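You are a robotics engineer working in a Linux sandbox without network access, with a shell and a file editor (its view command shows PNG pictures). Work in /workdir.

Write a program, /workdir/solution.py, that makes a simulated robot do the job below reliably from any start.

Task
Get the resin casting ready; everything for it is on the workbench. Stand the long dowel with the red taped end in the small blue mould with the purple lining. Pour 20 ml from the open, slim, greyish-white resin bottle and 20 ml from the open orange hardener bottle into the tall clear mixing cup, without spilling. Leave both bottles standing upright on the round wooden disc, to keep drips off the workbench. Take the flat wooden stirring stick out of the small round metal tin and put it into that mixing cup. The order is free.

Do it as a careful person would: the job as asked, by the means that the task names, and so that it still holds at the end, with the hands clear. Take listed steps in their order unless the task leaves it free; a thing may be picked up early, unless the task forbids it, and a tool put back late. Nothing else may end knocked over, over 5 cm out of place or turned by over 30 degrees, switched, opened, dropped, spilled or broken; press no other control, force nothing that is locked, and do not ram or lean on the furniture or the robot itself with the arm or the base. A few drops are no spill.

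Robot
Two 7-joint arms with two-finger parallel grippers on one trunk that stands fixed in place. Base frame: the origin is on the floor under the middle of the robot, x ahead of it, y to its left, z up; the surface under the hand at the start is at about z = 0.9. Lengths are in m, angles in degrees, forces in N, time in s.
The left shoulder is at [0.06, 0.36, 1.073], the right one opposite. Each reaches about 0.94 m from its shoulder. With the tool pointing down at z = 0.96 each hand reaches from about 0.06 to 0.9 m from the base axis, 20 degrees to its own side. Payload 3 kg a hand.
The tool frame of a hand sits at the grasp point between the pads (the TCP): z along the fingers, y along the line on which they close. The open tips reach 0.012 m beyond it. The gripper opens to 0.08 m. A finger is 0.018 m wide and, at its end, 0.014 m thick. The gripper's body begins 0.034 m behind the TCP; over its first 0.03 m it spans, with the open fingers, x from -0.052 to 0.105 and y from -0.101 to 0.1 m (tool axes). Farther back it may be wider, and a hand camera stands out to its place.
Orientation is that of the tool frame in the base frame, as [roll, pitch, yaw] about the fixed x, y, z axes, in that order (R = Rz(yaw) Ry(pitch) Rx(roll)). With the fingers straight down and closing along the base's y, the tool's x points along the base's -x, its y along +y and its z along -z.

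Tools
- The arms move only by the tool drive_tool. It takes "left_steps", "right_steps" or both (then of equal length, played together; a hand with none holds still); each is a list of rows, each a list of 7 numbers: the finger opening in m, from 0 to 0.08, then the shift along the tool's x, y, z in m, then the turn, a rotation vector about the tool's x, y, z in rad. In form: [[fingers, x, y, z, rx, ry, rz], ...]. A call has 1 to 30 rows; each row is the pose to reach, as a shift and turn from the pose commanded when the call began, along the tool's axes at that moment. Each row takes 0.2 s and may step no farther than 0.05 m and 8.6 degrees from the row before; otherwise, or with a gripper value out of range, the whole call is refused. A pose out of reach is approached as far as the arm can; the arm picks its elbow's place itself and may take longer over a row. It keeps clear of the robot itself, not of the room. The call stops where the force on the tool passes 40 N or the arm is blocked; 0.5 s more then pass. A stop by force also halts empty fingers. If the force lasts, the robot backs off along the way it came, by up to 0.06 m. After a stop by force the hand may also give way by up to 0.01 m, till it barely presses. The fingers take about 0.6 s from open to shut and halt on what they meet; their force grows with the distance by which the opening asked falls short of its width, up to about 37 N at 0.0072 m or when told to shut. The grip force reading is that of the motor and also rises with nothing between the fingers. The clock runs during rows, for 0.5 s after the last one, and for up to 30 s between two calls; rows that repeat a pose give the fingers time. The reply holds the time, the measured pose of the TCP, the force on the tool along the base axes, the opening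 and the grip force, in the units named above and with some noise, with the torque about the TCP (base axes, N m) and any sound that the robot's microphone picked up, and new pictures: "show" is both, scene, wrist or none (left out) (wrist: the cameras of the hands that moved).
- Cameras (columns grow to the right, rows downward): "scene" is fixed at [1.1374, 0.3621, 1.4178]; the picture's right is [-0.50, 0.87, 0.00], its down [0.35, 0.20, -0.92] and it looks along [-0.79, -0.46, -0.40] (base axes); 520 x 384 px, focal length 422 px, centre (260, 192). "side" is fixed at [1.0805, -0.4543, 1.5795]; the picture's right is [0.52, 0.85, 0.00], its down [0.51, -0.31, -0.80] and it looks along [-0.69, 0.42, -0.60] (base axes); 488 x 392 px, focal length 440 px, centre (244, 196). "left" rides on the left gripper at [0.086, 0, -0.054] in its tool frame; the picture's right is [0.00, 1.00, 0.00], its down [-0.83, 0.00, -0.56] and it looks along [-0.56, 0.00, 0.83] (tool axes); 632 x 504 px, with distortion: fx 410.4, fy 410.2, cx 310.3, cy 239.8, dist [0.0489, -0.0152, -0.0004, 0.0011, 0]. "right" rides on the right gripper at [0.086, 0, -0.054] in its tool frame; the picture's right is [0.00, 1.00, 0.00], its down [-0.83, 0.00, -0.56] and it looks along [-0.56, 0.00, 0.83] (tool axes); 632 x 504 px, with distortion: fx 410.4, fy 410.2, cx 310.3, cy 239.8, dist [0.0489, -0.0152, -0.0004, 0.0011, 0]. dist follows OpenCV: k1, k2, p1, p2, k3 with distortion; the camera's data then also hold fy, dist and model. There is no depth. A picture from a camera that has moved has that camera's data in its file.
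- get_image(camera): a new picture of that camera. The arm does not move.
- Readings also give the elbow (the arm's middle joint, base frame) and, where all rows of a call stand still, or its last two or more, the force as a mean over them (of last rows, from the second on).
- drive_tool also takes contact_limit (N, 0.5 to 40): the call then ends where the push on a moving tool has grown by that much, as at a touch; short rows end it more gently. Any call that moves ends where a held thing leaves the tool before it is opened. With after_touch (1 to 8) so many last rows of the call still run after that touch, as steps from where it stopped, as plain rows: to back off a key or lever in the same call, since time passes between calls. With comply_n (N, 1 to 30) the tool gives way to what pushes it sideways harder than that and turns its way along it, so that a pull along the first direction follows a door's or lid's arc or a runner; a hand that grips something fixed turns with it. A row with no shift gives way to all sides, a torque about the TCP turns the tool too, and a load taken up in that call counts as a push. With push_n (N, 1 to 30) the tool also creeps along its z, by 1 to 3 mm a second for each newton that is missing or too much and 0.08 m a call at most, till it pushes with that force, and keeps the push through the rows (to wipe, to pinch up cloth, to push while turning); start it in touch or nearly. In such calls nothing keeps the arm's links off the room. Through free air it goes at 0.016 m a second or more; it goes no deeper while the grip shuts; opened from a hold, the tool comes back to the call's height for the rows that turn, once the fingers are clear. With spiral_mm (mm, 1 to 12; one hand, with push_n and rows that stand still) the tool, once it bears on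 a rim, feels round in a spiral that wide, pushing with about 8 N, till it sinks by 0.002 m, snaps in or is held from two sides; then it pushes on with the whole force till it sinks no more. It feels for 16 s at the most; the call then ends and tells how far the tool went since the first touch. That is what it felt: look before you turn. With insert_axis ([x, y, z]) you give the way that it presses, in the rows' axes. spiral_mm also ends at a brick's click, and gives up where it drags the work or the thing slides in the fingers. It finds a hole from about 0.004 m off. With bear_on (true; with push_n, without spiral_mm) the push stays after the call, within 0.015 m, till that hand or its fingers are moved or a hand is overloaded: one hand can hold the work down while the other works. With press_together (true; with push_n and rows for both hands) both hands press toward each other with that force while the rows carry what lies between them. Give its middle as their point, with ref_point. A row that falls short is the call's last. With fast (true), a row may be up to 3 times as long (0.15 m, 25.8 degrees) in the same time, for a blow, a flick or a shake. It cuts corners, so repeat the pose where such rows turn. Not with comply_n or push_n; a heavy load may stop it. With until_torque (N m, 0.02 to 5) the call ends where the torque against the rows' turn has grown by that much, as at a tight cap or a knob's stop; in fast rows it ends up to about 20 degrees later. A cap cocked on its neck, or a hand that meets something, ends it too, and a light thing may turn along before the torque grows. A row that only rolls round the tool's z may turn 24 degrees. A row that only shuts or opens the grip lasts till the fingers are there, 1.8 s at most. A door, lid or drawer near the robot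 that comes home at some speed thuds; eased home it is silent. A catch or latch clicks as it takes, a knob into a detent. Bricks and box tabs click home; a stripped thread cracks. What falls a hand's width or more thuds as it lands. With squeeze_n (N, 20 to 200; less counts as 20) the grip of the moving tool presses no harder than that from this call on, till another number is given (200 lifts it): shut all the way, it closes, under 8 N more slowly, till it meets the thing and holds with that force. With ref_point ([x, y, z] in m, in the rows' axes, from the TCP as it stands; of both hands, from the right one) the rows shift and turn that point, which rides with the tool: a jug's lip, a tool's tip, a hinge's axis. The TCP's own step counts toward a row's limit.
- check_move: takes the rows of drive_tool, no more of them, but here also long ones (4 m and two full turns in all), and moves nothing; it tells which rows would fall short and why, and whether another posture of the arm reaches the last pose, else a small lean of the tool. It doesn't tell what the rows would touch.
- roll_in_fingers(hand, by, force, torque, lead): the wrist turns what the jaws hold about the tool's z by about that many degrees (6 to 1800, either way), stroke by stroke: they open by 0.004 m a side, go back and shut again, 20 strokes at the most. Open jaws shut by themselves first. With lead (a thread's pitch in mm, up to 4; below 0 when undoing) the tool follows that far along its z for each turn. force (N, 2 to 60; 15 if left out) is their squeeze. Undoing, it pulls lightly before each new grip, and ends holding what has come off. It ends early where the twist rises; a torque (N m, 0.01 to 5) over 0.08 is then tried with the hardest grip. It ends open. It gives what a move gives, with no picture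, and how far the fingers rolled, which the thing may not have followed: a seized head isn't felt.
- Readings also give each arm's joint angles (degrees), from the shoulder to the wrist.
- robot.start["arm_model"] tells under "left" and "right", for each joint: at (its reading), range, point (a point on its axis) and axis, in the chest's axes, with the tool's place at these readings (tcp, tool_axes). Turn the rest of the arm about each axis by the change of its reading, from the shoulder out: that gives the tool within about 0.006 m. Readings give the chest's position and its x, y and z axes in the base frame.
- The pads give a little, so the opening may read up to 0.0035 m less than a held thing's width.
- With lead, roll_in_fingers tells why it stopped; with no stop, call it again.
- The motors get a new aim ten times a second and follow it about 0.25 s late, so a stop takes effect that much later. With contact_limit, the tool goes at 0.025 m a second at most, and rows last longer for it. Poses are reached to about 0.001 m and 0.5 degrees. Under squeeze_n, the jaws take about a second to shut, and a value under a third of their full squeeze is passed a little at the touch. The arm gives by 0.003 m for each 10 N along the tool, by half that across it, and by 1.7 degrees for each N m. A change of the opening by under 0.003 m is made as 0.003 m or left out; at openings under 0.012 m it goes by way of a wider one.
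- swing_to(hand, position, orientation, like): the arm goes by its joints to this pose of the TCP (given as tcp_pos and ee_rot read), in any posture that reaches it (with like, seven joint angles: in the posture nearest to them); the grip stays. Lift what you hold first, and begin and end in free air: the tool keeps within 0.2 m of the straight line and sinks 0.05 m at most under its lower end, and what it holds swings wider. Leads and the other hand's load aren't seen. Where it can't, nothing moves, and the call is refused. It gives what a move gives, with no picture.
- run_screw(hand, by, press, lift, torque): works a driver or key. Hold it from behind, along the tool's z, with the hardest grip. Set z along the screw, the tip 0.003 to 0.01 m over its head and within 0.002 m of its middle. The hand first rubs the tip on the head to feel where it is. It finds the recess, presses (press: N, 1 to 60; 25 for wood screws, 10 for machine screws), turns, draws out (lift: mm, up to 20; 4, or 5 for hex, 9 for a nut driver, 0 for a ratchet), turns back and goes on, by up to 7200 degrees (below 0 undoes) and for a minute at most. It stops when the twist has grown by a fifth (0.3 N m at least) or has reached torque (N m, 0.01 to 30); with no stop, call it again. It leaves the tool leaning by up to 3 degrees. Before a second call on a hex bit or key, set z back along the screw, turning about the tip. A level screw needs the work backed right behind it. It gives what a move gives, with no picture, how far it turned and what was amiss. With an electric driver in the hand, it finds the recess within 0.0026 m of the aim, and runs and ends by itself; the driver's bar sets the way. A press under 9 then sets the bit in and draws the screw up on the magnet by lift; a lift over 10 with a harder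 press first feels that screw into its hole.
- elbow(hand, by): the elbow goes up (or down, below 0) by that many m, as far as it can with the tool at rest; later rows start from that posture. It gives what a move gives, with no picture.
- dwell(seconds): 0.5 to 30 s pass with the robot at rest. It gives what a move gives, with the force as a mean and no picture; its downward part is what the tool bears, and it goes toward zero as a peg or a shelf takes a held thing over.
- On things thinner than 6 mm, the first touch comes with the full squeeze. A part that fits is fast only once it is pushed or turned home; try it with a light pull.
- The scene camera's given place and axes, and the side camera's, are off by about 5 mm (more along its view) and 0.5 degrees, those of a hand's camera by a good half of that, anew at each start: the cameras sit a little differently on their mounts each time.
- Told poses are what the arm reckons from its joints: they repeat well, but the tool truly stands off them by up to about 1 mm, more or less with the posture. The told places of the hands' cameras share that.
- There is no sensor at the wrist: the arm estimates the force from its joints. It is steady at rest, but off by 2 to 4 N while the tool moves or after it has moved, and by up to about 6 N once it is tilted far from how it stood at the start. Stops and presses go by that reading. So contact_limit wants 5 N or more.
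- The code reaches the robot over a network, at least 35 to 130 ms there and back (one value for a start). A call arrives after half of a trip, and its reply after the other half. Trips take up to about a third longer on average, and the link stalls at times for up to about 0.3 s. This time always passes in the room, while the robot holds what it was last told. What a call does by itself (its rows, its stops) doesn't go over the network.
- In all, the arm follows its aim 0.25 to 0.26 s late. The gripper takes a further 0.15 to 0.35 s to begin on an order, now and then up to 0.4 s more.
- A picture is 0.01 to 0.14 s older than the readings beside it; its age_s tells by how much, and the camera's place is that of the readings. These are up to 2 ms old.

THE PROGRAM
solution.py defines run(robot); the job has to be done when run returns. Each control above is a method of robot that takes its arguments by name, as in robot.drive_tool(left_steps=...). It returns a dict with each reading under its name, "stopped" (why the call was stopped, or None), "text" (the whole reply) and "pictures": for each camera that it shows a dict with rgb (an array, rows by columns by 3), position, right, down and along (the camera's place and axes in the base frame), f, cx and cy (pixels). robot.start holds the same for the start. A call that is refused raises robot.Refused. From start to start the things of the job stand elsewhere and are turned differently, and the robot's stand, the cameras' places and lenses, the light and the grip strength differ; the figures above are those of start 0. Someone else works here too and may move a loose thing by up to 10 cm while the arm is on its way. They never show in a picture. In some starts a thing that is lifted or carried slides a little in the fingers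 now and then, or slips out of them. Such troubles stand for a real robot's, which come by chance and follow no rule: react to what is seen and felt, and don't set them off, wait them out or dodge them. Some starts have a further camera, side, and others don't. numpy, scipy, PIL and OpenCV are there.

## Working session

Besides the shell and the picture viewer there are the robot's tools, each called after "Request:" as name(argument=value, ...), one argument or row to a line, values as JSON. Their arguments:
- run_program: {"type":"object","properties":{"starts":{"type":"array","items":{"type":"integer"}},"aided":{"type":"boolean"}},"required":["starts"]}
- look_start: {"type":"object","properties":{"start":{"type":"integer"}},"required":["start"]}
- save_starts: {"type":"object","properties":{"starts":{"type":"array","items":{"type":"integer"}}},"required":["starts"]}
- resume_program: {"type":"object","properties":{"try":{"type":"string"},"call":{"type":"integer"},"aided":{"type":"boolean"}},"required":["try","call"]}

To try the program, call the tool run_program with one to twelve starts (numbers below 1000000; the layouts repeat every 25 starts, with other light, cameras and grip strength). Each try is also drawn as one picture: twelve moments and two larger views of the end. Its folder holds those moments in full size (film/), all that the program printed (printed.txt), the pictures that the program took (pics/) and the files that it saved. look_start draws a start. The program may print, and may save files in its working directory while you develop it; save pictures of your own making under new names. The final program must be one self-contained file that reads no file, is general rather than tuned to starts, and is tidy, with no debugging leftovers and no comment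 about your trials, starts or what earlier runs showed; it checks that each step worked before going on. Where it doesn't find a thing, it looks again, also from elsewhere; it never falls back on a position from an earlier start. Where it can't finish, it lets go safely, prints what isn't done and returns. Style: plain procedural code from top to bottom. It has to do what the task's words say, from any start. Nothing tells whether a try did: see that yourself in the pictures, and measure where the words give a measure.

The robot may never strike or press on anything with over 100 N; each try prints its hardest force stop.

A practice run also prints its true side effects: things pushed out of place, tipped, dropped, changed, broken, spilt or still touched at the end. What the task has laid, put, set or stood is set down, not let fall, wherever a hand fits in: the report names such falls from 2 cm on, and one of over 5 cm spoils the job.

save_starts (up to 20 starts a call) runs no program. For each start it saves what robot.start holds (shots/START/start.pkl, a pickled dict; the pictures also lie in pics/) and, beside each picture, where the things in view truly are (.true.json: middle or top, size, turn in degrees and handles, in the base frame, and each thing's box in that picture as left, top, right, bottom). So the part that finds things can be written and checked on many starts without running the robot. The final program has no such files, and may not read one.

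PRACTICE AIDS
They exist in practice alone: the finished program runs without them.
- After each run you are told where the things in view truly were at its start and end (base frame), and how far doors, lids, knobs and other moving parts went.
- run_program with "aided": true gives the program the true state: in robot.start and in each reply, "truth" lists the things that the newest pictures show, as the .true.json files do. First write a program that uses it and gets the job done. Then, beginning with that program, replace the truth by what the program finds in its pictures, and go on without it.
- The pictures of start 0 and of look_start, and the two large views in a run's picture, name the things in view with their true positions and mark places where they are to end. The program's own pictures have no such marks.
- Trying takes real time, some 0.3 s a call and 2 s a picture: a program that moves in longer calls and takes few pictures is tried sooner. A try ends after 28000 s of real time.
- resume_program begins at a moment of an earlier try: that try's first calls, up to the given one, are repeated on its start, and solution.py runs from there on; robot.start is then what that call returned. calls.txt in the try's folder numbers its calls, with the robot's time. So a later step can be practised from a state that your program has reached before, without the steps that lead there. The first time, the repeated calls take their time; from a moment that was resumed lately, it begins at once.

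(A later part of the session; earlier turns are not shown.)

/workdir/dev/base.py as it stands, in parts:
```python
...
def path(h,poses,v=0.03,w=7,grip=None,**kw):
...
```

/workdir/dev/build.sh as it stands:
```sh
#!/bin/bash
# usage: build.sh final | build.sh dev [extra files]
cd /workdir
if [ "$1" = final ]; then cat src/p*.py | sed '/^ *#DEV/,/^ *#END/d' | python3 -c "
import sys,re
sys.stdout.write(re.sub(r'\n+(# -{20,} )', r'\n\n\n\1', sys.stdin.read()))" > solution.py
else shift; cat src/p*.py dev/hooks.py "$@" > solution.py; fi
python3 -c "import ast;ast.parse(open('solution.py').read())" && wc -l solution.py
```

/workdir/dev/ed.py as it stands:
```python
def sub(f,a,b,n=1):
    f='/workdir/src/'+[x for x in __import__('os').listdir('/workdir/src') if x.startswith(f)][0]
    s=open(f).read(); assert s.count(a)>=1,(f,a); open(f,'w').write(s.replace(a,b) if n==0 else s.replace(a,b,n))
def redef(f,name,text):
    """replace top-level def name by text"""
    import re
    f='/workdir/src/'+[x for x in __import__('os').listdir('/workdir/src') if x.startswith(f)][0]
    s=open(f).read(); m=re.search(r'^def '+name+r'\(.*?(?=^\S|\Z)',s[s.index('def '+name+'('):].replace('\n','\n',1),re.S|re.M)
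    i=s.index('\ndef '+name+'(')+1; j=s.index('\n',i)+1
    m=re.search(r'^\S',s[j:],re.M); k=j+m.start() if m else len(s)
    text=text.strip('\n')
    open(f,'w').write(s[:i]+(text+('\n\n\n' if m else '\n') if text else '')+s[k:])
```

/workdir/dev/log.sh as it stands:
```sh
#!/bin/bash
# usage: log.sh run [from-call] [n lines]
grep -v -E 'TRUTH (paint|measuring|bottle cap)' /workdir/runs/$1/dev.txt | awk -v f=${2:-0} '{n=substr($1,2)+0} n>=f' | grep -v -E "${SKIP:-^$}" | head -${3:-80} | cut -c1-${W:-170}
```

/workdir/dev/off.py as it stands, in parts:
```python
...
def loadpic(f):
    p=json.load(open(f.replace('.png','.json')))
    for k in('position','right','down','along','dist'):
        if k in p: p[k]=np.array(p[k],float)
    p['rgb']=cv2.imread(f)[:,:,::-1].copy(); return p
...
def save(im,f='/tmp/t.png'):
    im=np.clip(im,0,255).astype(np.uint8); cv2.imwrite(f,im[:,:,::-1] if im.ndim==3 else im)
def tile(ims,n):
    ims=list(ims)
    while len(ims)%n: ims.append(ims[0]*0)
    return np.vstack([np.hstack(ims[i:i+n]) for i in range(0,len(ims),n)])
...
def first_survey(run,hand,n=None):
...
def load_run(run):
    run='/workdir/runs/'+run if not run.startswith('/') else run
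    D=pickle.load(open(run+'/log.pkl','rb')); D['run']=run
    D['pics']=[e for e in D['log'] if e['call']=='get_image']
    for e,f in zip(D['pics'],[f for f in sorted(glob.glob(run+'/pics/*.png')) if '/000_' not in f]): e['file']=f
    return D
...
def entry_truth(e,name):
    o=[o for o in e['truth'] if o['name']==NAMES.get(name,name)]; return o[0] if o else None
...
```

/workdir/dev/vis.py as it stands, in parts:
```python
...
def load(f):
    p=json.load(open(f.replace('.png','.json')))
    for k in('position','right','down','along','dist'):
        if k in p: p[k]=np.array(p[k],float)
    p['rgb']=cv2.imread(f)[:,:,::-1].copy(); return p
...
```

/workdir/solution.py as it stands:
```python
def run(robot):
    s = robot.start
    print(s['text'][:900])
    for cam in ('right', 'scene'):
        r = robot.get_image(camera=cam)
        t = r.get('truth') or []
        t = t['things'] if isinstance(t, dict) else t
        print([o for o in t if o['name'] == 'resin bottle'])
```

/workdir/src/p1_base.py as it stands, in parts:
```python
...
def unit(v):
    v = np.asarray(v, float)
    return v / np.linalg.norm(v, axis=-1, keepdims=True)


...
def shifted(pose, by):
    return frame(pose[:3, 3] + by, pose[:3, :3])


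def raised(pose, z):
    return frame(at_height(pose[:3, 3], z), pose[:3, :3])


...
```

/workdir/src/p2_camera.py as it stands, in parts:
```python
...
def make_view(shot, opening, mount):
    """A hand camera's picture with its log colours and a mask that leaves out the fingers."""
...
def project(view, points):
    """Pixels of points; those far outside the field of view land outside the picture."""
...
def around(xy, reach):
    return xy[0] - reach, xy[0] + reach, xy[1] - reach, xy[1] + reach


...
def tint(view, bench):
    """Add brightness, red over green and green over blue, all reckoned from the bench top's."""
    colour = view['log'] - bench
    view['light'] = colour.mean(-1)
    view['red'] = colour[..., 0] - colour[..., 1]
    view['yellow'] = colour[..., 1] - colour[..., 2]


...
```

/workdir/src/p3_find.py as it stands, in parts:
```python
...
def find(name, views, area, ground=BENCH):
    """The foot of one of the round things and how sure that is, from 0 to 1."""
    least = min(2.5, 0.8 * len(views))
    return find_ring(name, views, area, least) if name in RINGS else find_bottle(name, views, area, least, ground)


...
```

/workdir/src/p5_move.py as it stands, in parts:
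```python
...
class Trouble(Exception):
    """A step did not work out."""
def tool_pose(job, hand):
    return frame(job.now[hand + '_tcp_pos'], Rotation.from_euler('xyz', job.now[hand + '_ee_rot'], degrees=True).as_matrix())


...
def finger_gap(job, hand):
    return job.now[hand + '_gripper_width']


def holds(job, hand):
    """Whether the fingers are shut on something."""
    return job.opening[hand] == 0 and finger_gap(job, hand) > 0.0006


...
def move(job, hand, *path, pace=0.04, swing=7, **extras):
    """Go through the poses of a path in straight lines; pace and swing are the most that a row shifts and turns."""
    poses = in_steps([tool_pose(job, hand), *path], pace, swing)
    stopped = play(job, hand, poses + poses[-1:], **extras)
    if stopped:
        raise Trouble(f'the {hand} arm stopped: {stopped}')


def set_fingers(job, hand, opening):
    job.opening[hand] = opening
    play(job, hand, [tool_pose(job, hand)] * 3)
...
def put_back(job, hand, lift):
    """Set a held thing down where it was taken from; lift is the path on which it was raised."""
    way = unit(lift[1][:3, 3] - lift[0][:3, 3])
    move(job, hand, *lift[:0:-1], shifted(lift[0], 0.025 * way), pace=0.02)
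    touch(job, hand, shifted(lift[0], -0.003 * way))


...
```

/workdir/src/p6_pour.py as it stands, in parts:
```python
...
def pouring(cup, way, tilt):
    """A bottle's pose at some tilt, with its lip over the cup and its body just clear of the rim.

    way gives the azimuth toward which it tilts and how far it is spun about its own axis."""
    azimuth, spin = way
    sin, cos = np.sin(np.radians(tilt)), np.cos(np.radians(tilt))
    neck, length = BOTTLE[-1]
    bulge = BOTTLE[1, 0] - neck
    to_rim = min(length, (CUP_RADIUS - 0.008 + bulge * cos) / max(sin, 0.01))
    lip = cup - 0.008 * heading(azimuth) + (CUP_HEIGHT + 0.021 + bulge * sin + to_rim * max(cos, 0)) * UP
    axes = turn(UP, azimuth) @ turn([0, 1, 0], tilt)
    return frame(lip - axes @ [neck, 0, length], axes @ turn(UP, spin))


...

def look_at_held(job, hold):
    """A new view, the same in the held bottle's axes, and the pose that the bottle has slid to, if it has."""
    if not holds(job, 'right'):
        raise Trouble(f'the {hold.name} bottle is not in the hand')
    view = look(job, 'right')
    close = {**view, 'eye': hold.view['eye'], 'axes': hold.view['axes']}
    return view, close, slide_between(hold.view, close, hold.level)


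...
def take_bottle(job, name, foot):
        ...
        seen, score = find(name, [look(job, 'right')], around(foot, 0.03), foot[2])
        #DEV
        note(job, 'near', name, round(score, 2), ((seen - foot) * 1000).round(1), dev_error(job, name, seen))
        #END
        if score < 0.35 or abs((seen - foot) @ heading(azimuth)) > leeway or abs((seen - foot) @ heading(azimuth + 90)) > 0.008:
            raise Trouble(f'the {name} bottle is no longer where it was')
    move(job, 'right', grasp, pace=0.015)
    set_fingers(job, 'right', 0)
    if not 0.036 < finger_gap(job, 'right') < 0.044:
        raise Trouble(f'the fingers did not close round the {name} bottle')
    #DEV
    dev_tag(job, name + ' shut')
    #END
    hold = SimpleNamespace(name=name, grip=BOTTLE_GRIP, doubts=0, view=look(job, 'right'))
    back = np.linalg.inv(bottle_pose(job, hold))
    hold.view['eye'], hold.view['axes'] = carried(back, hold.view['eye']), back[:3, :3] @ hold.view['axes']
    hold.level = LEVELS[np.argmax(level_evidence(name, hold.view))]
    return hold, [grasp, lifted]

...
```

```bash
cd /workdir && python3 - <<'E'
import sys; sys.path.insert(0,'dev')
from ed import *
sub('p5','''    if stopped:
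        raise Trouble(f'the {hand} arm stopped: {stopped}')


def set_fingers''','''    if stopped:
        job.now = job.robot.dwell(seconds=1)  # fingers that have lost their hold are still closing
        raise Trouble(f'the {hand} arm stopped: {stopped}')


def set_fingers''')
sub('p5','''    """Set a held thing down where it was taken from; lift is the path on which it was raised."""''',
'''    """Feel a held thing down onto the place it came from, however low it hangs; lift is the path on which it rose."""''')
sub('p5','shifted(lift[0], 0.025 * way)','shifted(lift[0], 0.05 * way)')
sub('p6','''def look_at_held(job, hold):''','''def check_grip(job, name):
    if not BOTTLE[1, 0] - 0.003 < 0.5 * finger_gap(job, 'right') < BOTTLE[1, 0] + 0.001:
        raise Trouble(f'the fingers are not round the body of the {name} bottle')


def look_at_held(job, hold):''')
sub('p6','''    if not holds(job, 'right'):
        raise Trouble(f'the {hold.name} bottle is not in the hand')
''','''    check_grip(job, hold.name)
''')
sub('p6','''    if not 0.036 < finger_gap(job, 'right') < 0.044:
        raise Trouble(f'the fingers did not close round the {name} bottle')
''','''    check_grip(job, name)
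''')
E
python3 - <<'E'
import pickle,glob,numpy as np
g=[]
for f in glob.glob('/workdir/runs/017_*/log.pkl'):
    L=pickle.load(open(f,'rb'))['log']
    w=[e['now']['right_gripper_width'] for e in L if 0.03<e['now']['right_gripper_width']<0.06]
    print(min(w),max(w),len(w))
E
cat > dev/x5.py <<'E'

# emulate slips at lift-off in the starts whose resin bottle stands at these x
_move = move
SLIPS = {518: [('bottle', 0.022), None, ('bottle', 0.06), None, ('rod', 0.03), None, ('rod', 0.03)],
         461: [('bottle', 0.028), None, None, ('rod', 0.055), None, ('rod', 0.06)]}
STATE = {'armed': False, 'n': 0}
_set_fingers = set_fingers
def set_fingers(job, hand, opening):
    _set_fingers(job, hand, opening)
    STATE['armed'] = opening == 0
    STATE.setdefault('key', round(1000 * job.robot.log[0]['truth'][[o['name'] for o in job.robot.log[0]['truth']].index('resin bottle')]['centre'][0]))
def move(job, hand, *path, **kw):
    if STATE['armed']:
        STATE['armed'] = False
        seq = SLIPS.get(STATE['key'], [])
        what = seq[STATE['n']] if STATE['n'] < len(seq) else None
        STATE['n'] += 1
        if what:
            here = tool_pose(job, hand); way = unit(path[0][:3, 3] - here[:3, 3])
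            if what[0] == 'bottle':
                _set_fingers(job, hand, 0.05); _move(job, hand, shifted(here, what[1] * way)); _set_fingers(job, hand, 0)
            else:
                _move(job, hand, shifted(here, what[1] * way), pace=0.012); _set_fingers(job, hand, 0.015); _set_fingers(job, hand, 0)
            print('FAKE slip', what, finger_gap(job, hand))
            raise Trouble('faked slip')
    return _move(job, hand, *path, **kw)
E
dev/build.sh dev dev/x5.py
```

```text
0.0418 0.0418 91
0.0402 0.0414 124
0.0406 0.0416 124
0.0396 0.0422 107
0.0421 0.0421 82
0.041 0.0418 108
0.0394 0.0418 142
0.042 0.042 82
1827 solution.py
```

Request:
run_program(
  starts=[15,19,41,42],
  aided=true,
)

```text
start 15: the program ran to its end; ended at 911 s after 568 calls; force stops 0; side effects: none; picture: runs/020_start15/film.png
truly, at the start (base frame, m): taped dowel middle [0.563, 0.434, 0.903], turned 75.0 degrees; silicone mould middle [0.447, 0.154, 0.931], turned 90.0 degrees; resin bottle middle [0.669, -0.217, 0.96], turned 138.0 degrees; mixing cup middle [0.759, -0.011, 0.947], turned -84.0 degrees; round table top middle [0.371, -0.299, 0.909], turned 172.0 degrees; hardener bottle middle [0.741, -0.154, 0.96], turned 151.0 degrees; stirring stick middle [0.621, 0.281, 0.954], turned 85.0 degrees; resin box lid middle [0.474, 0.429, 1.042], turned to 36.5 degrees (shut 0.0, open 170.0); resin box middle [0.473, 0.43, 0.963], turned 60.0 degrees; stick tin middle [0.61, 0.27, 0.934], turned 90.0 degrees; plywood offcut middle [0.464, 0.191, 0.906], turned 94.0 degrees; crumpled cling film middle [0.448, 0.149, 0.918]; measuring cup middle [0.618, 0.182, 0.916], turned -120.0 degrees; measuring cup middle [0.624, 0.114, 0.916], turned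 110.0 degrees; putty plug middle [0.82, 0.195, 1.007], turned 90.0 degrees; paper towel middle [0.356, 0.096, 0.896], its own corners [[0.435, -0.067, 0.9], [0.512, 0.186, 0.9], [0.273, 0.259, 0.899], [0.243, 0.008, 0.828]], 95% lying open
truly, at the end (base frame, m): taped dowel middle [0.466, 0.22, 1.01], turned -105.0 degrees; silicone mould middle [0.447, 0.154, 0.931], turned 90.0 degrees; resin bottle middle [0.328, -0.288, 0.978], turned -87.0 degrees; mixing cup middle [0.759, -0.011, 0.947], turned -84.0 degrees; round table top middle [0.371, -0.299, 0.909], turned 172.0 degrees; hardener bottle middle [0.42, -0.313, 0.978], turned -67.0 degrees; stirring stick middle [0.755, -0.008, 0.961], turned -68.0 degrees; resin box lid middle [0.474, 0.429, 1.042], turned to 36.5 degrees (shut 0.0, open 170.0); resin box middle [0.473, 0.43, 0.963], turned 60.0 degrees; sheathing tape middle [0.48, -0.55, 0.93], turned 90.0 degrees; tape scrap middle [0.405, 0.671, 0.911], turned 26.0 degrees; tape measure middle [0.381, -0.73, 0.933], turned 110.0 degrees; paint stand middle [0.459, 0.686, 0.925], turned 24.0 degrees
truly, parts that move: resin box lid turns from 0 (shut) to 170 (open) degrees: 36.5 at the start, 36.5 to 36.5 on the way, 36.5 at the end
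clock 910.9 calls 568 real 2004 {'resin': 20.6, 'hardener': 19.6} undone []

start 19: the program ran to its end; ended at 780 s after 485 calls; force stops 0; side effects: none; picture: runs/020_start19/film.png
truly, at the start (base frame, m): taped dowel middle [0.362, 0.282, 0.903], turned -7.0 degrees; silicone mould middle [0.398, 0.103, 0.931], turned 90.0 degrees; resin bottle middle [0.565, -0.057, 0.96], turned -73.0 degrees; mixing cup middle [0.665, -0.129, 0.947], turned -95.0 degrees; round table top middle [0.338, -0.367, 0.909], turned -68.0 degrees; hardener bottle middle [0.701, -0.003, 0.96], turned 59.0 degrees; stirring stick middle [0.571, 0.231, 0.954], turned 85.0 degrees; resin box lid middle [0.424, 0.379, 1.042], turned to 36.5 degrees (shut 0.0, open 170.0); stick tin middle [0.56, 0.22, 0.934], turned 90.0 degrees; measuring cup middle [0.569, 0.132, 0.916], turned -120.0 degrees; crumpled cling film middle [0.398, 0.098, 0.918]; putty plug middle [0.771, 0.145, 1.007], turned 90.0 degrees; plywood offcut middle [0.415, 0.141, 0.906], turned 94.0 degrees; measuring cup middle [0.575, 0.064, 0.916], turned 110.0 degrees; resin box middle [0.423, 0.379, 0.963], turned 60.0 degrees; vase middle [0.771, 0.145, 0.96], turned 90.0 degrees
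truly, at the end (base frame, m): taped dowel middle [0.341, 0.138, 1.011], turned -30.0 degrees; silicone mould middle [0.397, 0.103, 0.931], turned 90.0 degrees; resin bottle middle [0.292, -0.354, 0.978], turned 122.0 degrees; mixing cup middle [0.674, -0.123, 0.947], turned -95.0 degrees; round table top middle [0.338, -0.367, 0.909], turned -69.0 degrees; hardener bottle middle [0.385, -0.379, 0.978], turned -106.0 degrees; stirring stick middle [0.684, -0.132, 0.958], turned -44.0 degrees; resin box lid middle [0.424, 0.379, 1.042], turned to 36.5 degrees (shut 0.0, open 170.0); sheathing tape middle [0.43, -0.6, 0.93], turned 90.0 degrees; resin box middle [0.423, 0.379, 0.963], turned 60.0 degrees; tape scrap middle [0.355, 0.621, 0.911], turned 26.0 degrees; paint stand middle [0.409, 0.636, 0.925], turned 24.0 degrees; paint stand middle [0.259, 0.688, 0.925], turned 82.0 degrees
truly, parts that move: resin box lid turns from 0 (shut) to 170 (open) degrees: 36.5 at the start, 36.5 to 36.5 on the way, 36.5 at the end
clock 779.7 calls 485 real 1746 {'resin': 19.4, 'hardener': 22.1} undone []

start 41: the program ran to its end; ended at 1364 s after 903 calls; force stops 0; side effects: none; picture: runs/020_start41/film.png
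truly, at the start (base frame, m): taped dowel middle [0.362, 0.282, 0.903], turned -7.0 degrees; silicone mould middle [0.397, 0.104, 0.931], turned 90.0 degrees; resin bottle middle [0.518, -0.129, 0.96], turned -55.0 degrees; mixing cup middle [0.646, -0.093, 0.947], turned -169.0 degrees; round table top middle [0.358, -0.399, 0.909], turned 14.0 degrees; hardener bottle middle [0.793, -0.085, 0.96], turned -173.0 degrees; stirring stick middle [0.571, 0.231, 0.954], turned 85.0 degrees; resin box lid middle [0.424, 0.379, 1.042], turned to 36.5 degrees (shut 0.0, open 170.0); bottle cap middle [0.7, -0.3, 0.908], turned 90.0 degrees; putty scrap middle [0.636, -0.194, 0.901], turned 62.0 degrees; bottle cap middle [0.7, -0.37, 0.908], turned 90.0 degrees; putty plug middle [0.77, 0.145, 1.007], turned 90.0 degrees; masking tape middle [0.65, -0.5, 0.917], turned 90.0 degrees; stick tin middle [0.56, 0.22, 0.934], turned 90.0 degrees; resin box middle [0.423, 0.38, 0.963], turned 60.0 degrees; measuring cup middle [0.568, 0.132, 0.916], turned -120.0 degrees
truly, at the end (base frame, m): taped dowel middle [0.34, 0.137, 1.011], turned -30.0 degrees; silicone mould middle [0.397, 0.104, 0.931], turned 90.0 degrees; resin bottle middle [0.404, -0.373, 0.978], turned 113.0 degrees; mixing cup middle [0.646, -0.093, 0.947], turned -169.0 degrees; round table top middle [0.358, -0.399, 0.909], turned 14.0 degrees; hardener bottle middle [0.313, -0.386, 0.978], turned -53.0 degrees; stirring stick middle [0.644, -0.074, 0.959], turned 107.0 degrees; resin box lid middle [0.424, 0.379, 1.042], turned to 36.5 degrees (shut 0.0, open 170.0); sheathing tape middle [0.43, -0.6, 0.93], turned 90.0 degrees; resin box middle [0.423, 0.38, 0.963], turned 60.0 degrees; tape scrap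 middle [0.355, 0.621, 0.911], turned 26.0 degrees; paint stand middle [0.409, 0.636, 0.925], turned 24.0 degrees; paint stand middle [0.259, 0.688, 0.925], turned 82.0 degrees
truly, parts that move: resin box lid turns from 0 (shut) to 170 (open) degrees: 36.5 at the start, 36.5 to 36.5 on the way, 36.5 at the end
FAKE slip ('bottle', 0.022) 0.0203
Setback in pouring 20 ml of resin and standing its bottle on the disc: the right arm stopped: stopped in row 5 (right hand): the held thing left the tool; the commanded pose is now the measured one
Setback in pouring 20 ml of resin and standing its bottle on the disc: the right arm stopped: stopped in row 4 (right hand): the held thing left the tool; the commanded pose is now the measured one
FAKE slip ('bottle', 0.06) 0.0
Setback in pouring 20 ml of resin and standing its bottle on the disc: faked slip
FAKE slip ('rod', 0.03) 0.0
Setback in putting the stirring stick into the mixing cup: faked slip
FAKE slip ('rod', 0.03) 0.0
Setback in standing the dowel in the mould: faked slip
clock 1364.4 calls 903 real 2328 {'hardener': 19.9, 'resin': 19.6} undone []

start 42: the program ran to its end; ended at 1193 s after 736 calls; force stops 0; side effects: none; picture: runs/020_start42/film.png
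truly, at the start (base frame, m): taped dowel middle [0.326, 0.37, 0.903], turned 105.0 degrees; silicone mould middle [0.398, 0.103, 0.931], turned 90.0 degrees; resin bottle middle [0.461, -0.184, 0.96], turned 79.0 degrees; mixing cup middle [0.68, -0.014, 0.947], turned 180.0 degrees; round table top middle [0.393, -0.38, 0.909], turned 146.0 degrees; hardener bottle middle [0.596, -0.285, 0.96], turned -29.0 degrees; stirring stick middle [0.571, 0.231, 0.954], turned 85.0 degrees; putty scrap middle [0.636, -0.194, 0.901], turned 62.0 degrees; bottle cap middle [0.7, -0.3, 0.908], turned 90.0 degrees; resin box lid middle [0.424, 0.379, 1.042], turned to 36.5 degrees (shut 0.0, open 170.0); bottle cap middle [0.7, -0.37, 0.908], turned 90.0 degrees; masking tape middle [0.65, -0.5, 0.917], turned 90.0 degrees; stick tin middle [0.56, 0.22, 0.934], turned 90.0 degrees; crumpled cling film middle [0.398, 0.098, 0.918]; plywood offcut middle [0.415, 0.141, 0.906], turned 94.0 degrees; measuring cup middle [0.569, 0.132, 0.916], turned -120.0 degrees
truly, at the end (base frame, m): taped dowel middle [0.466, 0.086, 1.009], turned 166.0 degrees; silicone mould middle [0.397, 0.104, 0.931], turned 90.0 degrees; resin bottle middle [0.348, -0.368, 0.978], turned 124.0 degrees; mixing cup middle [0.68, -0.014, 0.947], turned -180.0 degrees; round table top middle [0.393, -0.38, 0.909], turned 146.0 degrees; hardener bottle middle [0.441, -0.393, 0.978], turned 31.0 degrees; stirring stick middle [0.68, -0.013, 0.961], turned -154.0 degrees; resin box lid middle [0.424, 0.379, 1.042], turned to 36.5 degrees (shut 0.0, open 170.0); sheathing tape middle [0.43, -0.6, 0.93], turned 90.0 degrees; resin box middle [0.423, 0.379, 0.963], turned 60.0 degrees; tape scrap middle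 [0.355, 0.621, 0.911], turned 26.0 degrees; paint stand middle [0.409, 0.636, 0.925], turned 24.0 degrees; paint stand middle [0.259, 0.688, 0.925], turned 82.0 degrees
truly, parts that move: resin box lid turns from 0 (shut) to 170 (open) degrees: 36.5 at the start, 36.5 to 36.5 on the way, 36.5 at the end
FAKE slip ('bottle', 0.028) 0.0202
Setback in pouring 20 ml of resin and standing its bottle on the disc: faked slip
FAKE slip ('rod', 0.055) 0.0
Setback in putting the stirring stick into the mixing cup: faked slip
FAKE slip ('rod', 0.06) 0.0
Setback in standing the dowel in the mould: faked slip
clock 1193.2 calls 736 real 2373 {'resin': 21.1, 'hardener': 21.4} undone []
```

```bash
cd /workdir; dev/log.sh 020_start19 0 44; echo ======; dev/log.sh 020_start41 0 36
```

```text
[33 41s] calib 1380 977 0.0006 [ 1.7 -0.8  5.5  1.8 -0.1  5.1]
[64 83s] calib 2070 1057 0.00098 [-2.1  2.3  7.7 -2.3  7.8 -2. ]
[64 83s] locate tin [0.561 0.22  0.9  ] 0.54 [ 1. -0.]
[64 83s] stick in tin 0.73 {'centre': [0.571, 0.231, 0.954], 'yaw': 85.0, 'tilt': 63, 'foot_top_z': [0.904, 1.005]}
[64 83s] locate disc [ 0.3385 -0.366   0.9   ] 0.83 [0.5 1. ]
[64 83s] on disc resin 0.16 0.125
[64 83s] locate resin [ 0.565  -0.0567  0.9   ] 0.86 [-0.   0.3]
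[64 83s] on disc hardener 0.03 0.127
[64 83s] locate cup [ 0.6645 -0.1295  0.9   ] 1.06 [-0.5 -0.5]
[64 83s] choose take the resin 39 [(0.93, -30)]
[64 83s] print 67 grab -30 off 83
[68 111s] near resin 0.96 [ 3.3 -1.3  0. ] [ 3.3 -1. ]
[71 113s] near resin 0.9 [ 4.3 -1.7  0. ] [ 4.3 -1.3]
[77 122s] choose pour the resin 36 [(0.47, (90, 0))]
[80 130s] match [0.1, -0.1, -0.1, -0.5, 0.3, -0.2] 0.47 0.52
[80 130s] hold None error [1.3 0.6 0.1]
[80 130s] cup 0.74 [ 0. -0.]
[80 130s] level 58.4 score 1.24 rival 0.2
[83 136s] match [0.0, -0.0, -0.0, 0.0, 0.1, 0.0] 0.54 0.55
[85 142s] dip 84.4 84.6 None
[89 148s] match [0.0, -0.0, 0.0, 0.0, -0.0, -0.0] 0.77 0.78
[89 148s] hold None error [ 1.2 -0.1 -0.1]
[89 148s] cup 0.75 [ 0. -0.]
[90 150s] choose pour the resin 35 [(0.48, (110, 0))]
[93 154s] match [-0.0, 0.0, 0.0, -0.0, -0.0, 0.0] 0.65 0.66
[93 154s] hold None error [1.3 0.2 0.4]
[93 154s] cup 0.65 [-0.5  1.5]
[93 154s] level 53.4 score 1.22 rival 0.14
[96 160s] match [0.0, -0.0, -0.1, -0.2, 0.1, 0.1] 0.54 0.55
[98 166s] dip 85.6 85.4 None
[102 172s] match [-0.0, 0.0, 0.0, 0.1, -0.1, -0.0] 0.83 0.84
[102 172s] hold None error [1.3 0.2 1. ]
[102 172s] cup 0.66 [0.5 0.5]
[102 172s] level 50.4 score 1.13 rival 0.22
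[105 178s] match [-0.0, -0.0, -0.1, -0.2, 0.1, 0.1] 0.53 0.55
[107 185s] dip 87.2 87.6 None
[111 190s] match [-0.0, 0.0, -0.0, 0.0, 0.0, -0.0] 0.85 0.85
[111 190s] hold None error [1.3 0.  0.5]
[111 190s] cup 0.63 [0.5 0.5]
[111 190s] level 43.0 score 1.07 rival 0.28
[112 193s] choose stand the resin on the disc 5 [(0.55, (165, 0))]
[115 199s] match [0.0, -0.0, -0.0, -0.1, 0.0, 0.1] 0.69 0.7
[115 199s] hold None error [-0.2 -0.3  0.1]
[115 199s] disc 0.0 [0.5 1. ]
======
[34 44s] calib 1490 1048 0.00053 [ 1.2 -0.8 -1.  -0.8 -3.1  0.2]
[65 86s] calib 1768 817 0.00121 [-0.5  1.6  1.4  3.   2.4  2.5]
[65 86s] locate tin [0.56  0.221 0.9  ] 0.54 [0. 1.]
[65 86s] stick in tin 0.73 {'centre': [0.571, 0.231, 0.954], 'yaw': 85.0, 'tilt': 63, 'foot_top_z': [0.904, 1.005]}
[65 86s] locate disc [ 0.3595 -0.3975  0.9   ] 0.82 [1.5 1.5]
[65 86s] on disc resin 0.08 0.12
[65 86s] locate resin [ 0.5193 -0.1277  0.9   ] 0.88 [1.3 1.3]
[65 86s] on disc hardener 0.03 0.129
[65 86s] locate cup [ 0.6465 -0.0915  0.9   ] 1.01 [0.5 1.5]
[65 86s] choose take the resin 45 [(0.72, -15)]
[65 86s] print 85 grab -15 off 80
[69 114s] near resin 0.81 [ 1.3 -0.3  0. ] [2.7 1. ]
[72 117s] near resin 0.83 [ 1.3 -0.7  0. ] [2.7 0.7]
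[79 127s] short right [29.7, -8.9, -0.3, 143.3, -54.9, 29.7, 89.4] [-1.4, -1.7, 26.9] clock: 126.6 left_tcp_pos: [0.3799, 0.5497, 1.3305] left_ee_rot: [179.9, 0.1, -180.0
[79 127s] FAKE slip ('bottle', 0.022) 0.0203
[80 128s] STOPPED stopped in row 5 (right hand): the held thing left the tool; the commanded pose is now the measured one
[81 129s] Setback in pouring 20 ml of resin and standing its bottle on the disc: the right arm stopped: stopped in row 5 (right hand): the held thing left the tool; the c
[147 212s] locate tin [0.56  0.221 0.9  ] 0.55 [0. 1.]
[147 212s] stick in tin 0.76 {'centre': [0.571, 0.231, 0.954], 'yaw': 85.0, 'tilt': 63, 'foot_top_z': [0.904, 1.005]}
[147 212s] locate disc [ 0.3605 -0.398   0.9   ] 0.81 [2.5 1. ]
[147 212s] on disc resin 0.04 0.12
[147 212s] locate resin [ 0.5193 -0.1257  0.9   ] 0.86 [1.3 2.3]
[147 212s] on disc hardener 0.02 0.151
[147 212s] locate cup [ 0.647 -0.092  0.9  ] 0.96 [1. 1.]
[147 212s] choose take the resin 46 [(0.53, -30)]
[147 212s] print 75 grab -30 off 75
[151 223s] near resin 0.85 [ 1. -2.  0.] [2.3 0.3]
[154 226s] near resin 0.87 [ 3.  -2.3  0. ] [ 4.3 -0. ]
[159 232s] STOPPED stopped in row 4 (right hand): the held thing left the tool; the commanded pose is now the measured one
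[160 233s] Setback in pouring 20 ml of resin and standing its bottle on the disc: the right arm stopped: stopped in row 4 (right hand): the held thing left the tool; the 
[226 316s] locate tin [0.56  0.221 0.9  ] 0.55 [0. 1.]
[226 316s] stick in tin 0.7 {'centre': [0.571, 0.231, 0.954], 'yaw': 85.0, 'tilt': 63, 'foot_top_z': [0.904, 1.005]}
[226 316s] locate disc [ 0.36  -0.397  0.9  ] 0.81 [2. 2.]
[226 316s] on disc resin 0.06 0.123
[226 316s] locate resin [ 0.5193 -0.125   0.9   ] 0.82 [0.3 2. ]
[226 316s] on disc hardener 0.01 0.129
```

```bash
cd /workdir && SKIP="match|hold None|level|calib" dev/log.sh 020_start19 115 40
```

```text
[115 199s] disc 0.0 [0.5 1. ]
[116 202s] choose look at the disc 54 [(0.94, (105, 65))]
[122 214s] watch disc [ 0.3395 -0.3665  0.9   ] 0.77 [1.5 0.5]
[124 222s] touch right True [ 0.2928 -0.354   1.0071] short 0.0081
[125 223s] touch right True [ 0.2929 -0.354   1.0071] short 0.0081
[194 310s] locate disc [ 0.3395 -0.3665  0.9   ] 0.78 [1.5 0.5]
[194 310s] on disc resin 0.84 0.049
[194 310s] locate tin [0.561 0.22  0.9  ] 0.55 [ 1. -0.]
[194 310s] stick in tin 0.74 {'centre': [0.571, 0.231, 0.954], 'yaw': 85.0, 'tilt': 63, 'foot_top_z': [0.904, 1.005]}
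[194 310s] on disc hardener 0.03 0.132
[194 310s] locate hardener [ 0.7013 -0.0033  0.9   ] 0.86 [ 0.3 -0.3]
[194 310s] on disc resin 0.84 0.049
[194 310s] locate cup [ 0.6745 -0.1235  0.9   ] 1.02 [ 0.5 -0.5]
[194 310s] choose take the hardener 31 [(0.64, -30)]
[194 310s] print 66 grab -30 off 84
[198 324s] near hardener 1.0 [ 2.  -0.7  0. ] [ 2.3 -1. ]
[201 326s] near hardener 1.0 [ 2.7 -1.   0. ] [ 3.  -1.3]
[207 335s] choose pour the hardener 34 [(0.42, (80, 0))]
[210 343s] cup 0.72 [1. 1.]
[215 355s] dip 82.3 82.3 None
[219 361s] cup 0.73 [1. 1.]
[224 373s] dip 85.3 85.5 None
[228 379s] cup 0.73 [1. 1.]
[233 391s] dip 86.1 86.4 None
[237 397s] cup 0.74 [1. 1.]
[238 399s] choose stand the hardener on the disc 28 [(0.71, (165, 180))]
[241 405s] disc 0.72 [1.5 0.5]
[242 412s] touch right True [ 0.3868 -0.3788  1.006 ] short 0.007
[243 413s] touch right True [ 0.3869 -0.3789  1.006 ] short 0.007
[312 501s] locate disc [ 0.339 -0.367  0.9  ] 0.75 [1. 0.]
[312 501s] on disc resin 0.85 0.048
[312 501s] on disc hardener 0.68 0.048
[312 501s] locate tin [0.561 0.22  0.9  ] 0.56 [ 1. -0.]
[312 501s] stick in tin 0.75 {'centre': [0.571, 0.231, 0.954], 'yaw': 85.0, 'tilt': 63, 'foot_top_z': [0.904, 1.005]}
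[312 501s] locate cup [ 0.674 -0.123  0.9  ] 1.11 [ 0. -0.]
[312 501s] stick 0.75 [-0.1 -1.3  1.4] elev 61/63 az 85/85.0
[312 501s] takes 19 [(0.76, ('left', (-16, 90)))] direct 6
[312 501s] choose take the stick 6 [(0.55, ('left', (-16, 90)))]
[316 519s] near tin 0.67 [0. 1. 0.] [1. 1.]
[319 524s] gap 0.0013
```

```bash
cd /workdir && cat > /tmp/a.py <<'E'
exec(open('/workdir/dev/off.py').read())
D=load_run('020_start19')
last=None
for e in D['log']:
    o=entry_truth(e,'cup')
    if o and o['centre']!=last: print(e['n'],e['tag'],o['centre']); last=o['centre']
    if 64<e['n']<82 and e['call'] in('drive_tool','swing_to'): print('   ',e['n'],e['now']['right_tcp_pos'],e['now']['right_ee_rot'],e['now']['right_wrist_force'],e['now']['right_joint angles'])
E
python3 /tmp/a.py
```

```text
0  [0.665, -0.129, 0.947]
    65 [0.4684, -0.0013, 1.2001] [-179.8, 35.1, 150.0] [0.4, -1.2, 0.5] [-30.3, -31.0, 68.7, 115.6, -4.3, 63.0, 70.4]
    66 [0.4688, -0.0005, 1.0889] [179.8, 34.9, 150.2] [1.0, 1.9, 0.3] [-35.7, -30.3, 78.8, 126.9, -4.9, 48.9, 76.9]
    69 [0.5173, -0.029, 1.0138] [-180.0, 34.9, 150.0] [1.0, 1.7, 1.3] [-55.3, -29.6, 94.6, 129.7, -6.3, 36.5, 77.7]
    72 [0.5635, -0.0568, 0.9894] [179.9, 34.9, 150.0] [1.5, -0.5, 1.5] [-69.6, -30.8, 103.5, 128.0, -5.0, 30.6, 73.7]
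    73 [0.5635, -0.0571, 0.9894] [180.0, 34.9, 149.6] [-0.4, 1.7, 2.2] [-69.7, -31.0, 103.5, 127.8, -4.9, 31.0, 73.9]
    76 [0.5641, -0.0552, 1.1535] [-179.6, 35.0, 150.4] [0.1, 0.7, -2.3] [-49.9, -24.5, 80.2, 116.6, -8.6, 51.1, 67.1]
    77 [0.5632, -0.0554, 1.1544] [179.6, 35.3, 150.0] [0.7, 0.3, -1.2] [-48.9, -24.8, 79.2, 117.2, -8.4, 50.3, 67.4]
    78 [0.6647, -0.1501, 1.1039] [179.8, 34.8, -90.1] [0.2, -1.3, -3.7] [-12.7, 12.5, 25.8, 103.9, 33.0, 61.2, -93.0]
    81 [0.6646, -0.1696, 1.0375] [-179.7, -45.3, -90.4] [-0.7, 1.2, 1.1] [19.1, 30.7, 13.4, 84.0, -43.8, 94.4, -49.5]
89 resin level [0.674, -0.123, 0.947]
```

```bash
cd /workdir && sed -n 78,90p runs/020_start19/calls.txt | tr '\n' ';'; cat > solution.py <<'E'
def run(robot):
    for cam in ('right', 'scene', 'side'):
        try: r = robot.get_image(camera=cam)
        except Exception: continue
        t = r.get('truth') or []
        t = t['things'] if isinstance(t, dict) else t
        print([(o['name'], o['centre']) for o in t if o['name'] in ('resin bottle', 'mixing cup')])
E
```

```text
78 128.9 s drive_tool;79 130.0 s dwell;80 130.0 s get_image;81 134.4 s drive_tool;82 135.5 s dwell;83 135.5 s get_image;84 137.5 s drive_tool;85 142.1 s dwell;86 145.2 s drive_tool;87 146.8 s dwell;88 147.8 s dwell;89 147.8 s get_image;90 150.1 s drive_tool;
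```

Request:
resume_program(
  try="020_start19",
  call=81,
  aided=true,
)

```text
start 19: the program ran to its end; ended at 135 s after 3 calls; force stops 0; side effects: resin bottle tipped; resin bottle is still touched; picture: runs/021_start19/film.png
truly, at the start (base frame, m): taped dowel middle [0.362, 0.282, 0.903], turned -7.0 degrees; silicone mould middle [0.398, 0.103, 0.931], turned 90.0 degrees; resin bottle middle [0.565, -0.057, 0.96], turned -73.0 degrees; mixing cup middle [0.665, -0.129, 0.947], turned -95.0 degrees; round table top middle [0.338, -0.367, 0.909], turned -68.0 degrees; hardener bottle middle [0.701, -0.003, 0.96], turned 59.0 degrees; stirring stick middle [0.571, 0.231, 0.954], turned 85.0 degrees; resin box lid middle [0.424, 0.379, 1.042], turned to 36.5 degrees (shut 0.0, open 170.0); stick tin middle [0.56, 0.22, 0.934], turned 90.0 degrees; measuring cup middle [0.569, 0.132, 0.916], turned -120.0 degrees; crumpled cling film middle [0.398, 0.098, 0.918]; putty plug middle [0.771, 0.145, 1.007], turned 90.0 degrees; plywood offcut middle [0.415, 0.141, 0.906], turned 94.0 degrees; measuring cup middle [0.575, 0.064, 0.916], turned 110.0 degrees; resin box middle [0.423, 0.379, 0.963], turned 60.0 degrees; vase middle [0.771, 0.145, 0.96], turned 90.0 degrees
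truly, at the end (base frame, m): taped dowel middle [0.362, 0.282, 0.903], turned -7.0 degrees; silicone mould middle [0.398, 0.103, 0.931], turned 90.0 degrees; resin bottle middle [0.664, -0.198, 1.032], turned 10.0 degrees; mixing cup middle [0.665, -0.129, 0.947], turned -95.0 degrees; round table top middle [0.338, -0.367, 0.909], turned -68.0 degrees; hardener bottle middle [0.701, -0.003, 0.96], turned 59.0 degrees; stirring stick middle [0.571, 0.231, 0.954], turned 85.0 degrees; putty scrap middle [0.636, -0.194, 0.901], turned 62.0 degrees; bottle cap middle [0.7, -0.3, 0.908], turned 90.0 degrees; bottle cap middle [0.7, -0.37, 0.908], turned 90.0 degrees; measuring cup middle [0.575, 0.064, 0.916], turned 110.0 degrees; putty plug middle [0.771, 0.145, 1.007], turned 90.0 degrees; resin box lid middle [0.424, 0.379, 1.042], turned to 36.5 degrees (shut 0.0, open 170.0); measuring cup middle [0.569, 0.132, 0.916], turned -120.0 degrees; vase middle [0.771, 0.145, 0.96], turned 90.0 degrees; masking tape middle [0.65, -0.5, 0.917], turned 90.0 degrees
truly, parts that move: resin box lid turns from 0 (shut) to 170 (open) degrees: 36.5 at the start, 36.5 to 36.5 on the way, 36.5 at the end
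[('resin bottle', [0.664, -0.198, 1.032]), ('mixing cup', [0.665, -0.129, 0.947])]
[('resin bottle', [0.664, -0.198, 1.032]), ('mixing cup', [0.665, -0.129, 0.947])]
[('resin bottle', [0.664, -0.198, 1.032]), ('mixing cup', [0.665, -0.129, 0.947])]
```

```bash
cd /workdir && cat > /tmp/x6.py <<'E'

def run(robot):
    job = SimpleNamespace(robot=robot, now=robot.start, opening={'left': 0.08, 'right': 0})
    cup, way = np.array([0.6645, -0.1295, 0.9]), (90, 0)
    def where(tag):
        t = robot.get_image(camera='scene').get('truth') or []
        t = t['things'] if isinstance(t, dict) else t
        print(tag, [(o['name'], o['centre']) for o in t if o['name'] in ('mixing cup',)])
    def back(reached): move(job, 'right', *[pouring(cup, way, t) @ BOTTLE_GRIP for t in np.linspace(reached - 5, 0, 12)], swing=8.3); job.now = robot.dwell(seconds=1)
    def fwd(): move(job, 'right', *[pouring(cup, way, t) @ BOTTLE_GRIP for t in np.arange(0, 78, 7)], pace=0.045, swing=8.3)
    where('before')
    for k in range(3):
        EXTRA[0] = 0.02; back(84.6 if k == 0 else 77); where('new path'); fwd()
    EXTRA[0] = 0; move(job, 'right', pouring(cup, way, 77) @ BOTTLE_GRIP); back(84.6); where('old path')
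EXTRA = [0.02]
E
dev/build.sh final; sed -i 's/(CUP_RADIUS - 0.008 + bulge \* cos)/(CUP_RADIUS - 0.008 + EXTRA[0] + bulge * cos)/' solution.py; grep -c EXTRA solution.py; cat /tmp/x6.py >> solution.py
```

```text
1635 solution.py
1
```

Request:
resume_program(
  try="020_start19",
  call=85,
  aided=true,
)

```text
start 19: the program ran to its end; ended at 172 s after 17 calls; force stops 0; side effects: resin bottle is still touched; picture: runs/022_start19/film.png
truly, at the start (base frame, m): taped dowel middle [0.362, 0.282, 0.903], turned -7.0 degrees; silicone mould middle [0.398, 0.103, 0.931], turned 90.0 degrees; resin bottle middle [0.565, -0.057, 0.96], turned -73.0 degrees; mixing cup middle [0.665, -0.129, 0.947], turned -95.0 degrees; round table top middle [0.338, -0.367, 0.909], turned -68.0 degrees; hardener bottle middle [0.701, -0.003, 0.96], turned 59.0 degrees; stirring stick middle [0.571, 0.231, 0.954], turned 85.0 degrees; resin box lid middle [0.424, 0.379, 1.042], turned to 36.5 degrees (shut 0.0, open 170.0); stick tin middle [0.56, 0.22, 0.934], turned 90.0 degrees; measuring cup middle [0.569, 0.132, 0.916], turned -120.0 degrees; crumpled cling film middle [0.398, 0.098, 0.918]; putty plug middle [0.771, 0.145, 1.007], turned 90.0 degrees; plywood offcut middle [0.415, 0.141, 0.906], turned 94.0 degrees; measuring cup middle [0.575, 0.064, 0.916], turned 110.0 degrees; resin box middle [0.423, 0.379, 0.963], turned 60.0 degrees; vase middle [0.771, 0.145, 0.96], turned 90.0 degrees
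truly, at the end (base frame, m): taped dowel middle [0.362, 0.282, 0.903], turned -7.0 degrees; silicone mould middle [0.398, 0.103, 0.931], turned 90.0 degrees; resin bottle middle [0.665, -0.148, 1.076], turned 47.0 degrees; mixing cup middle [0.674, -0.123, 0.947], turned -95.0 degrees; round table top middle [0.338, -0.367, 0.909], turned -68.0 degrees; hardener bottle middle [0.701, -0.003, 0.96], turned 59.0 degrees; stirring stick middle [0.571, 0.231, 0.954], turned 85.0 degrees; bottle cap middle [0.7, -0.3, 0.908], turned 90.0 degrees; bottle cap middle [0.7, -0.37, 0.908], turned 90.0 degrees; measuring cup middle [0.575, 0.064, 0.916], turned 110.0 degrees; putty plug middle [0.771, 0.145, 1.007], turned 90.0 degrees; resin box lid middle [0.424, 0.379, 1.042], turned to 36.5 degrees (shut 0.0, open 170.0); vase middle [0.771, 0.145, 0.96], turned 90.0 degrees; measuring cup middle [0.569, 0.132, 0.916], turned -120.0 degrees; masking tape middle [0.65, -0.5, 0.917], turned 90.0 degrees; crumpled cling film middle [0.398, 0.098, 0.918]
truly, parts that move: resin box lid turns from 0 (shut) to 170 (open) degrees: 36.5 at the start, 36.5 to 36.5 on the way, 36.5 at the end
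before [('mixing cup', [0.674, -0.123, 0.947])]
new path [('mixing cup', [0.674, -0.123, 0.947])]
new path [('mixing cup', [0.674, -0.123, 0.947])]
new path [('mixing cup', [0.674, -0.123, 0.947])]
old path [('mixing cup', [0.674, -0.123, 0.947])]
```

```bash
cd /workdir && ls runs/021_start19/pics runs/022_start19/pics runs/022_start19/film | tr '\n' ' '; cat > /tmp/a.py <<'E'
exec(open('/workdir/dev/off.py').read())
D=load_run('020_start19')
for e in D['log']:
    if 80<e['n']<90: print(e['n'],e['call'],e['now']['right_tcp_pos'],e['now']['right_ee_rot'],e['now']['right_wrist_force'],e['now']['right_joint angles'], (entry_truth(e,'cup') or {}).get('centre'))
ims=[]
for f in sorted(glob.glob('/workdir/runs/021_start19/pics/*_s*.png'))[-2:]+sorted(glob.glob('/workdir/runs/022_start19/pics/*_scene.png'))[:1]:
    p=loadpic(f); v=make_view(p,0.08,np.zeros(6)); q=project(v,np.array([[0.665,-0.14,1.0]]))[0]
    ims.append(cv2.resize(cv2.getRectSubPix(p['rgb'],(150,150),tuple(map(float,q))),(450,450),interpolation=cv2.INTER_CUBIC))
save(tile(ims,3))
E
python3 /tmp/a.py
```

```text
runs/021_start19/pics: 101_right.json 101_right.png 102_scene.json 102_scene.png 103_side.json 103_side.png  runs/022_start19/film: 00_130s.png 01_138s.png 02_142s.png 03_142s.png 04_147s.png 05_155s.png 06_155s.png 07_163s.png 08_172s.png 09_172s.png 10_172s.png 11_172s.png  runs/022_start19/pics: 107_scene.json 107_scene.png 110_scene.json 110_scene.png 115_scene.json 115_scene.png 119_scene.json 119_scene.png 125_scene.json 125_scene.png 81 drive_tool [0.6646, -0.1696, 1.0375] [-179.7, -45.3, -90.4] [-0.7, 1.2, 1.1] [19.1, 30.7, 13.4, 84.0, -43.8, 94.4, -49.5] None
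82 dwell [0.6646, -0.1696, 1.0376] [-179.7, -45.2, -90.4] [-0.7, 1.1, 1.1] [19.1, 30.7, 13.4, 84.0, -43.8, 94.3, -49.5] None
83 get_image [0.6646, -0.1696, 1.0376] [-179.7, -45.2, -90.4] [-0.7, 1.1, 1.1] [19.1, 30.7, 13.4, 84.0, -43.8, 94.3, -49.5] [0.665, -0.129, 0.947]
84 drive_tool [0.6649, -0.1695, 1.0372] [180.0, -49.6, -89.7] [-0.1, 0.8, -0.7] [21.0, 32.4, 12.5, 82.5, -46.7, 97.4, -49.5] None
85 dwell [0.6648, -0.1696, 1.0374] [180.0, -49.6, -89.7] [-0.2, 0.8, -0.7] [21.0, 32.4, 12.5, 82.5, -46.7, 97.4, -49.5] None
86 drive_tool [0.6652, -0.1498, 1.1054] [179.9, 35.0, -90.3] [-0.9, -0.2, -0.6] [-12.6, 12.5, 25.7, 103.8, 33.2, 61.2, -92.9] None
87 dwell [0.6649, -0.1501, 1.1051] [179.9, 34.9, -90.3] [-0.7, -1.0, 0.5] [-12.6, 12.5, 25.7, 103.8, 33.2, 61.2, -93.0] None
88 dwell [0.6649, -0.1501, 1.1051] [179.9, 34.9, -90.3] [-0.7, -1.0, 0.4] [-12.6, 12.5, 25.7, 103.8, 33.2, 61.2, -93.0] None
89 get_image [0.6649, -0.1501, 1.1051] [179.9, 34.9, -90.3] [-0.7, -1.0, 0.4] [-12.6, 12.5, 25.7, 103.8, 33.2, 61.2, -93.0] [0.674, -0.123, 0.947]
```

View /tmp/t.png

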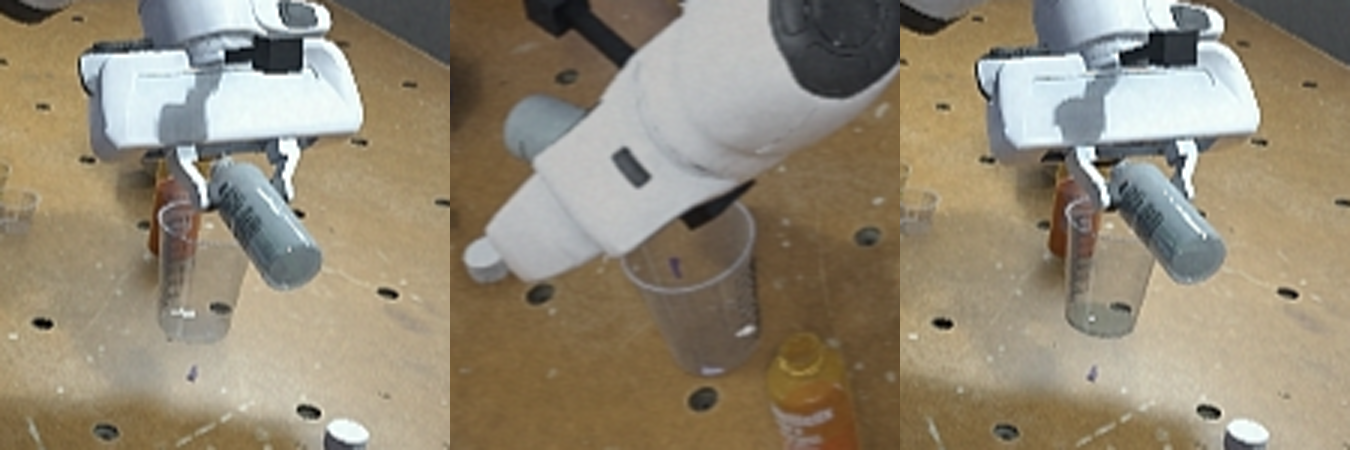

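```bash
cd /workdir && cat > /tmp/a.py <<'E'
exec(open('/workdir/dev/off.py').read())
run='/workdir/runs/018_start19'
VR,M,B=first_survey(run,'right')
calls=[l.split() for l in open(run+'/calls.txt') if 'get_image' in l]
fs=[f for f in sorted(glob.glob(run+'/pics/*.png')) if '/000_' not in f]
cup=np.array([0.665,-0.129,0.9])
for c,f in zip(calls,fs):
    if 'right' in f and 64<int(c[0])<260:
        v=make_view(loadpic(f),0.042,M); tint(v,B)
        p,s=find('cup',[v],around(cup,0.03))
        if s>0.45: print(c[0],c[1],((p-cup)*1000).round(1)[:2],round(s,2),end=' | ')
E
python3 /tmp/a.py; cat > solution.py <<'E'
def run(robot):
    def where(tag):
        t = robot.get_image(camera='scene').get('truth') or []
        t = t['things'] if isinstance(t, dict) else t
        print(tag, [(o['centre'], o['tilt'], o['yaw']) for o in t if o['name'] in ('mixing cup',)])
    where('start')
    for k in range(6):
        r = robot.dwell(seconds=0.5); where(r['clock'])
E
```

```text
68 120.1 [ 1.5 -0.5] 0.52 | 80 139.4 [ 0.5 -0.5] 0.87 | 89 157.6 [3.5 2.5] 0.92 | 98 176.2 [3.5 2.5] 0.93 | 107 194.0 [3.5 3.5] 0.88 | 171 291.2 [3.5 2.5] 1.37 | 174 295.1 [3.5 3.5] 1.19 | 177 298.8 [3.5 3.5] 1.31 | 180 301.8 [3.5 2.5] 1.4 | 194 334.9 [5.5 0.5] 1.01 | 206 353.7 [4.5 3.5] 0.88 | 215 371.9 [4.5 4.5] 0.91 | 224 390.3 [4.5 4.5] 0.88 | 233 408.6 [4.5 4.5] 0.91 | 
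```

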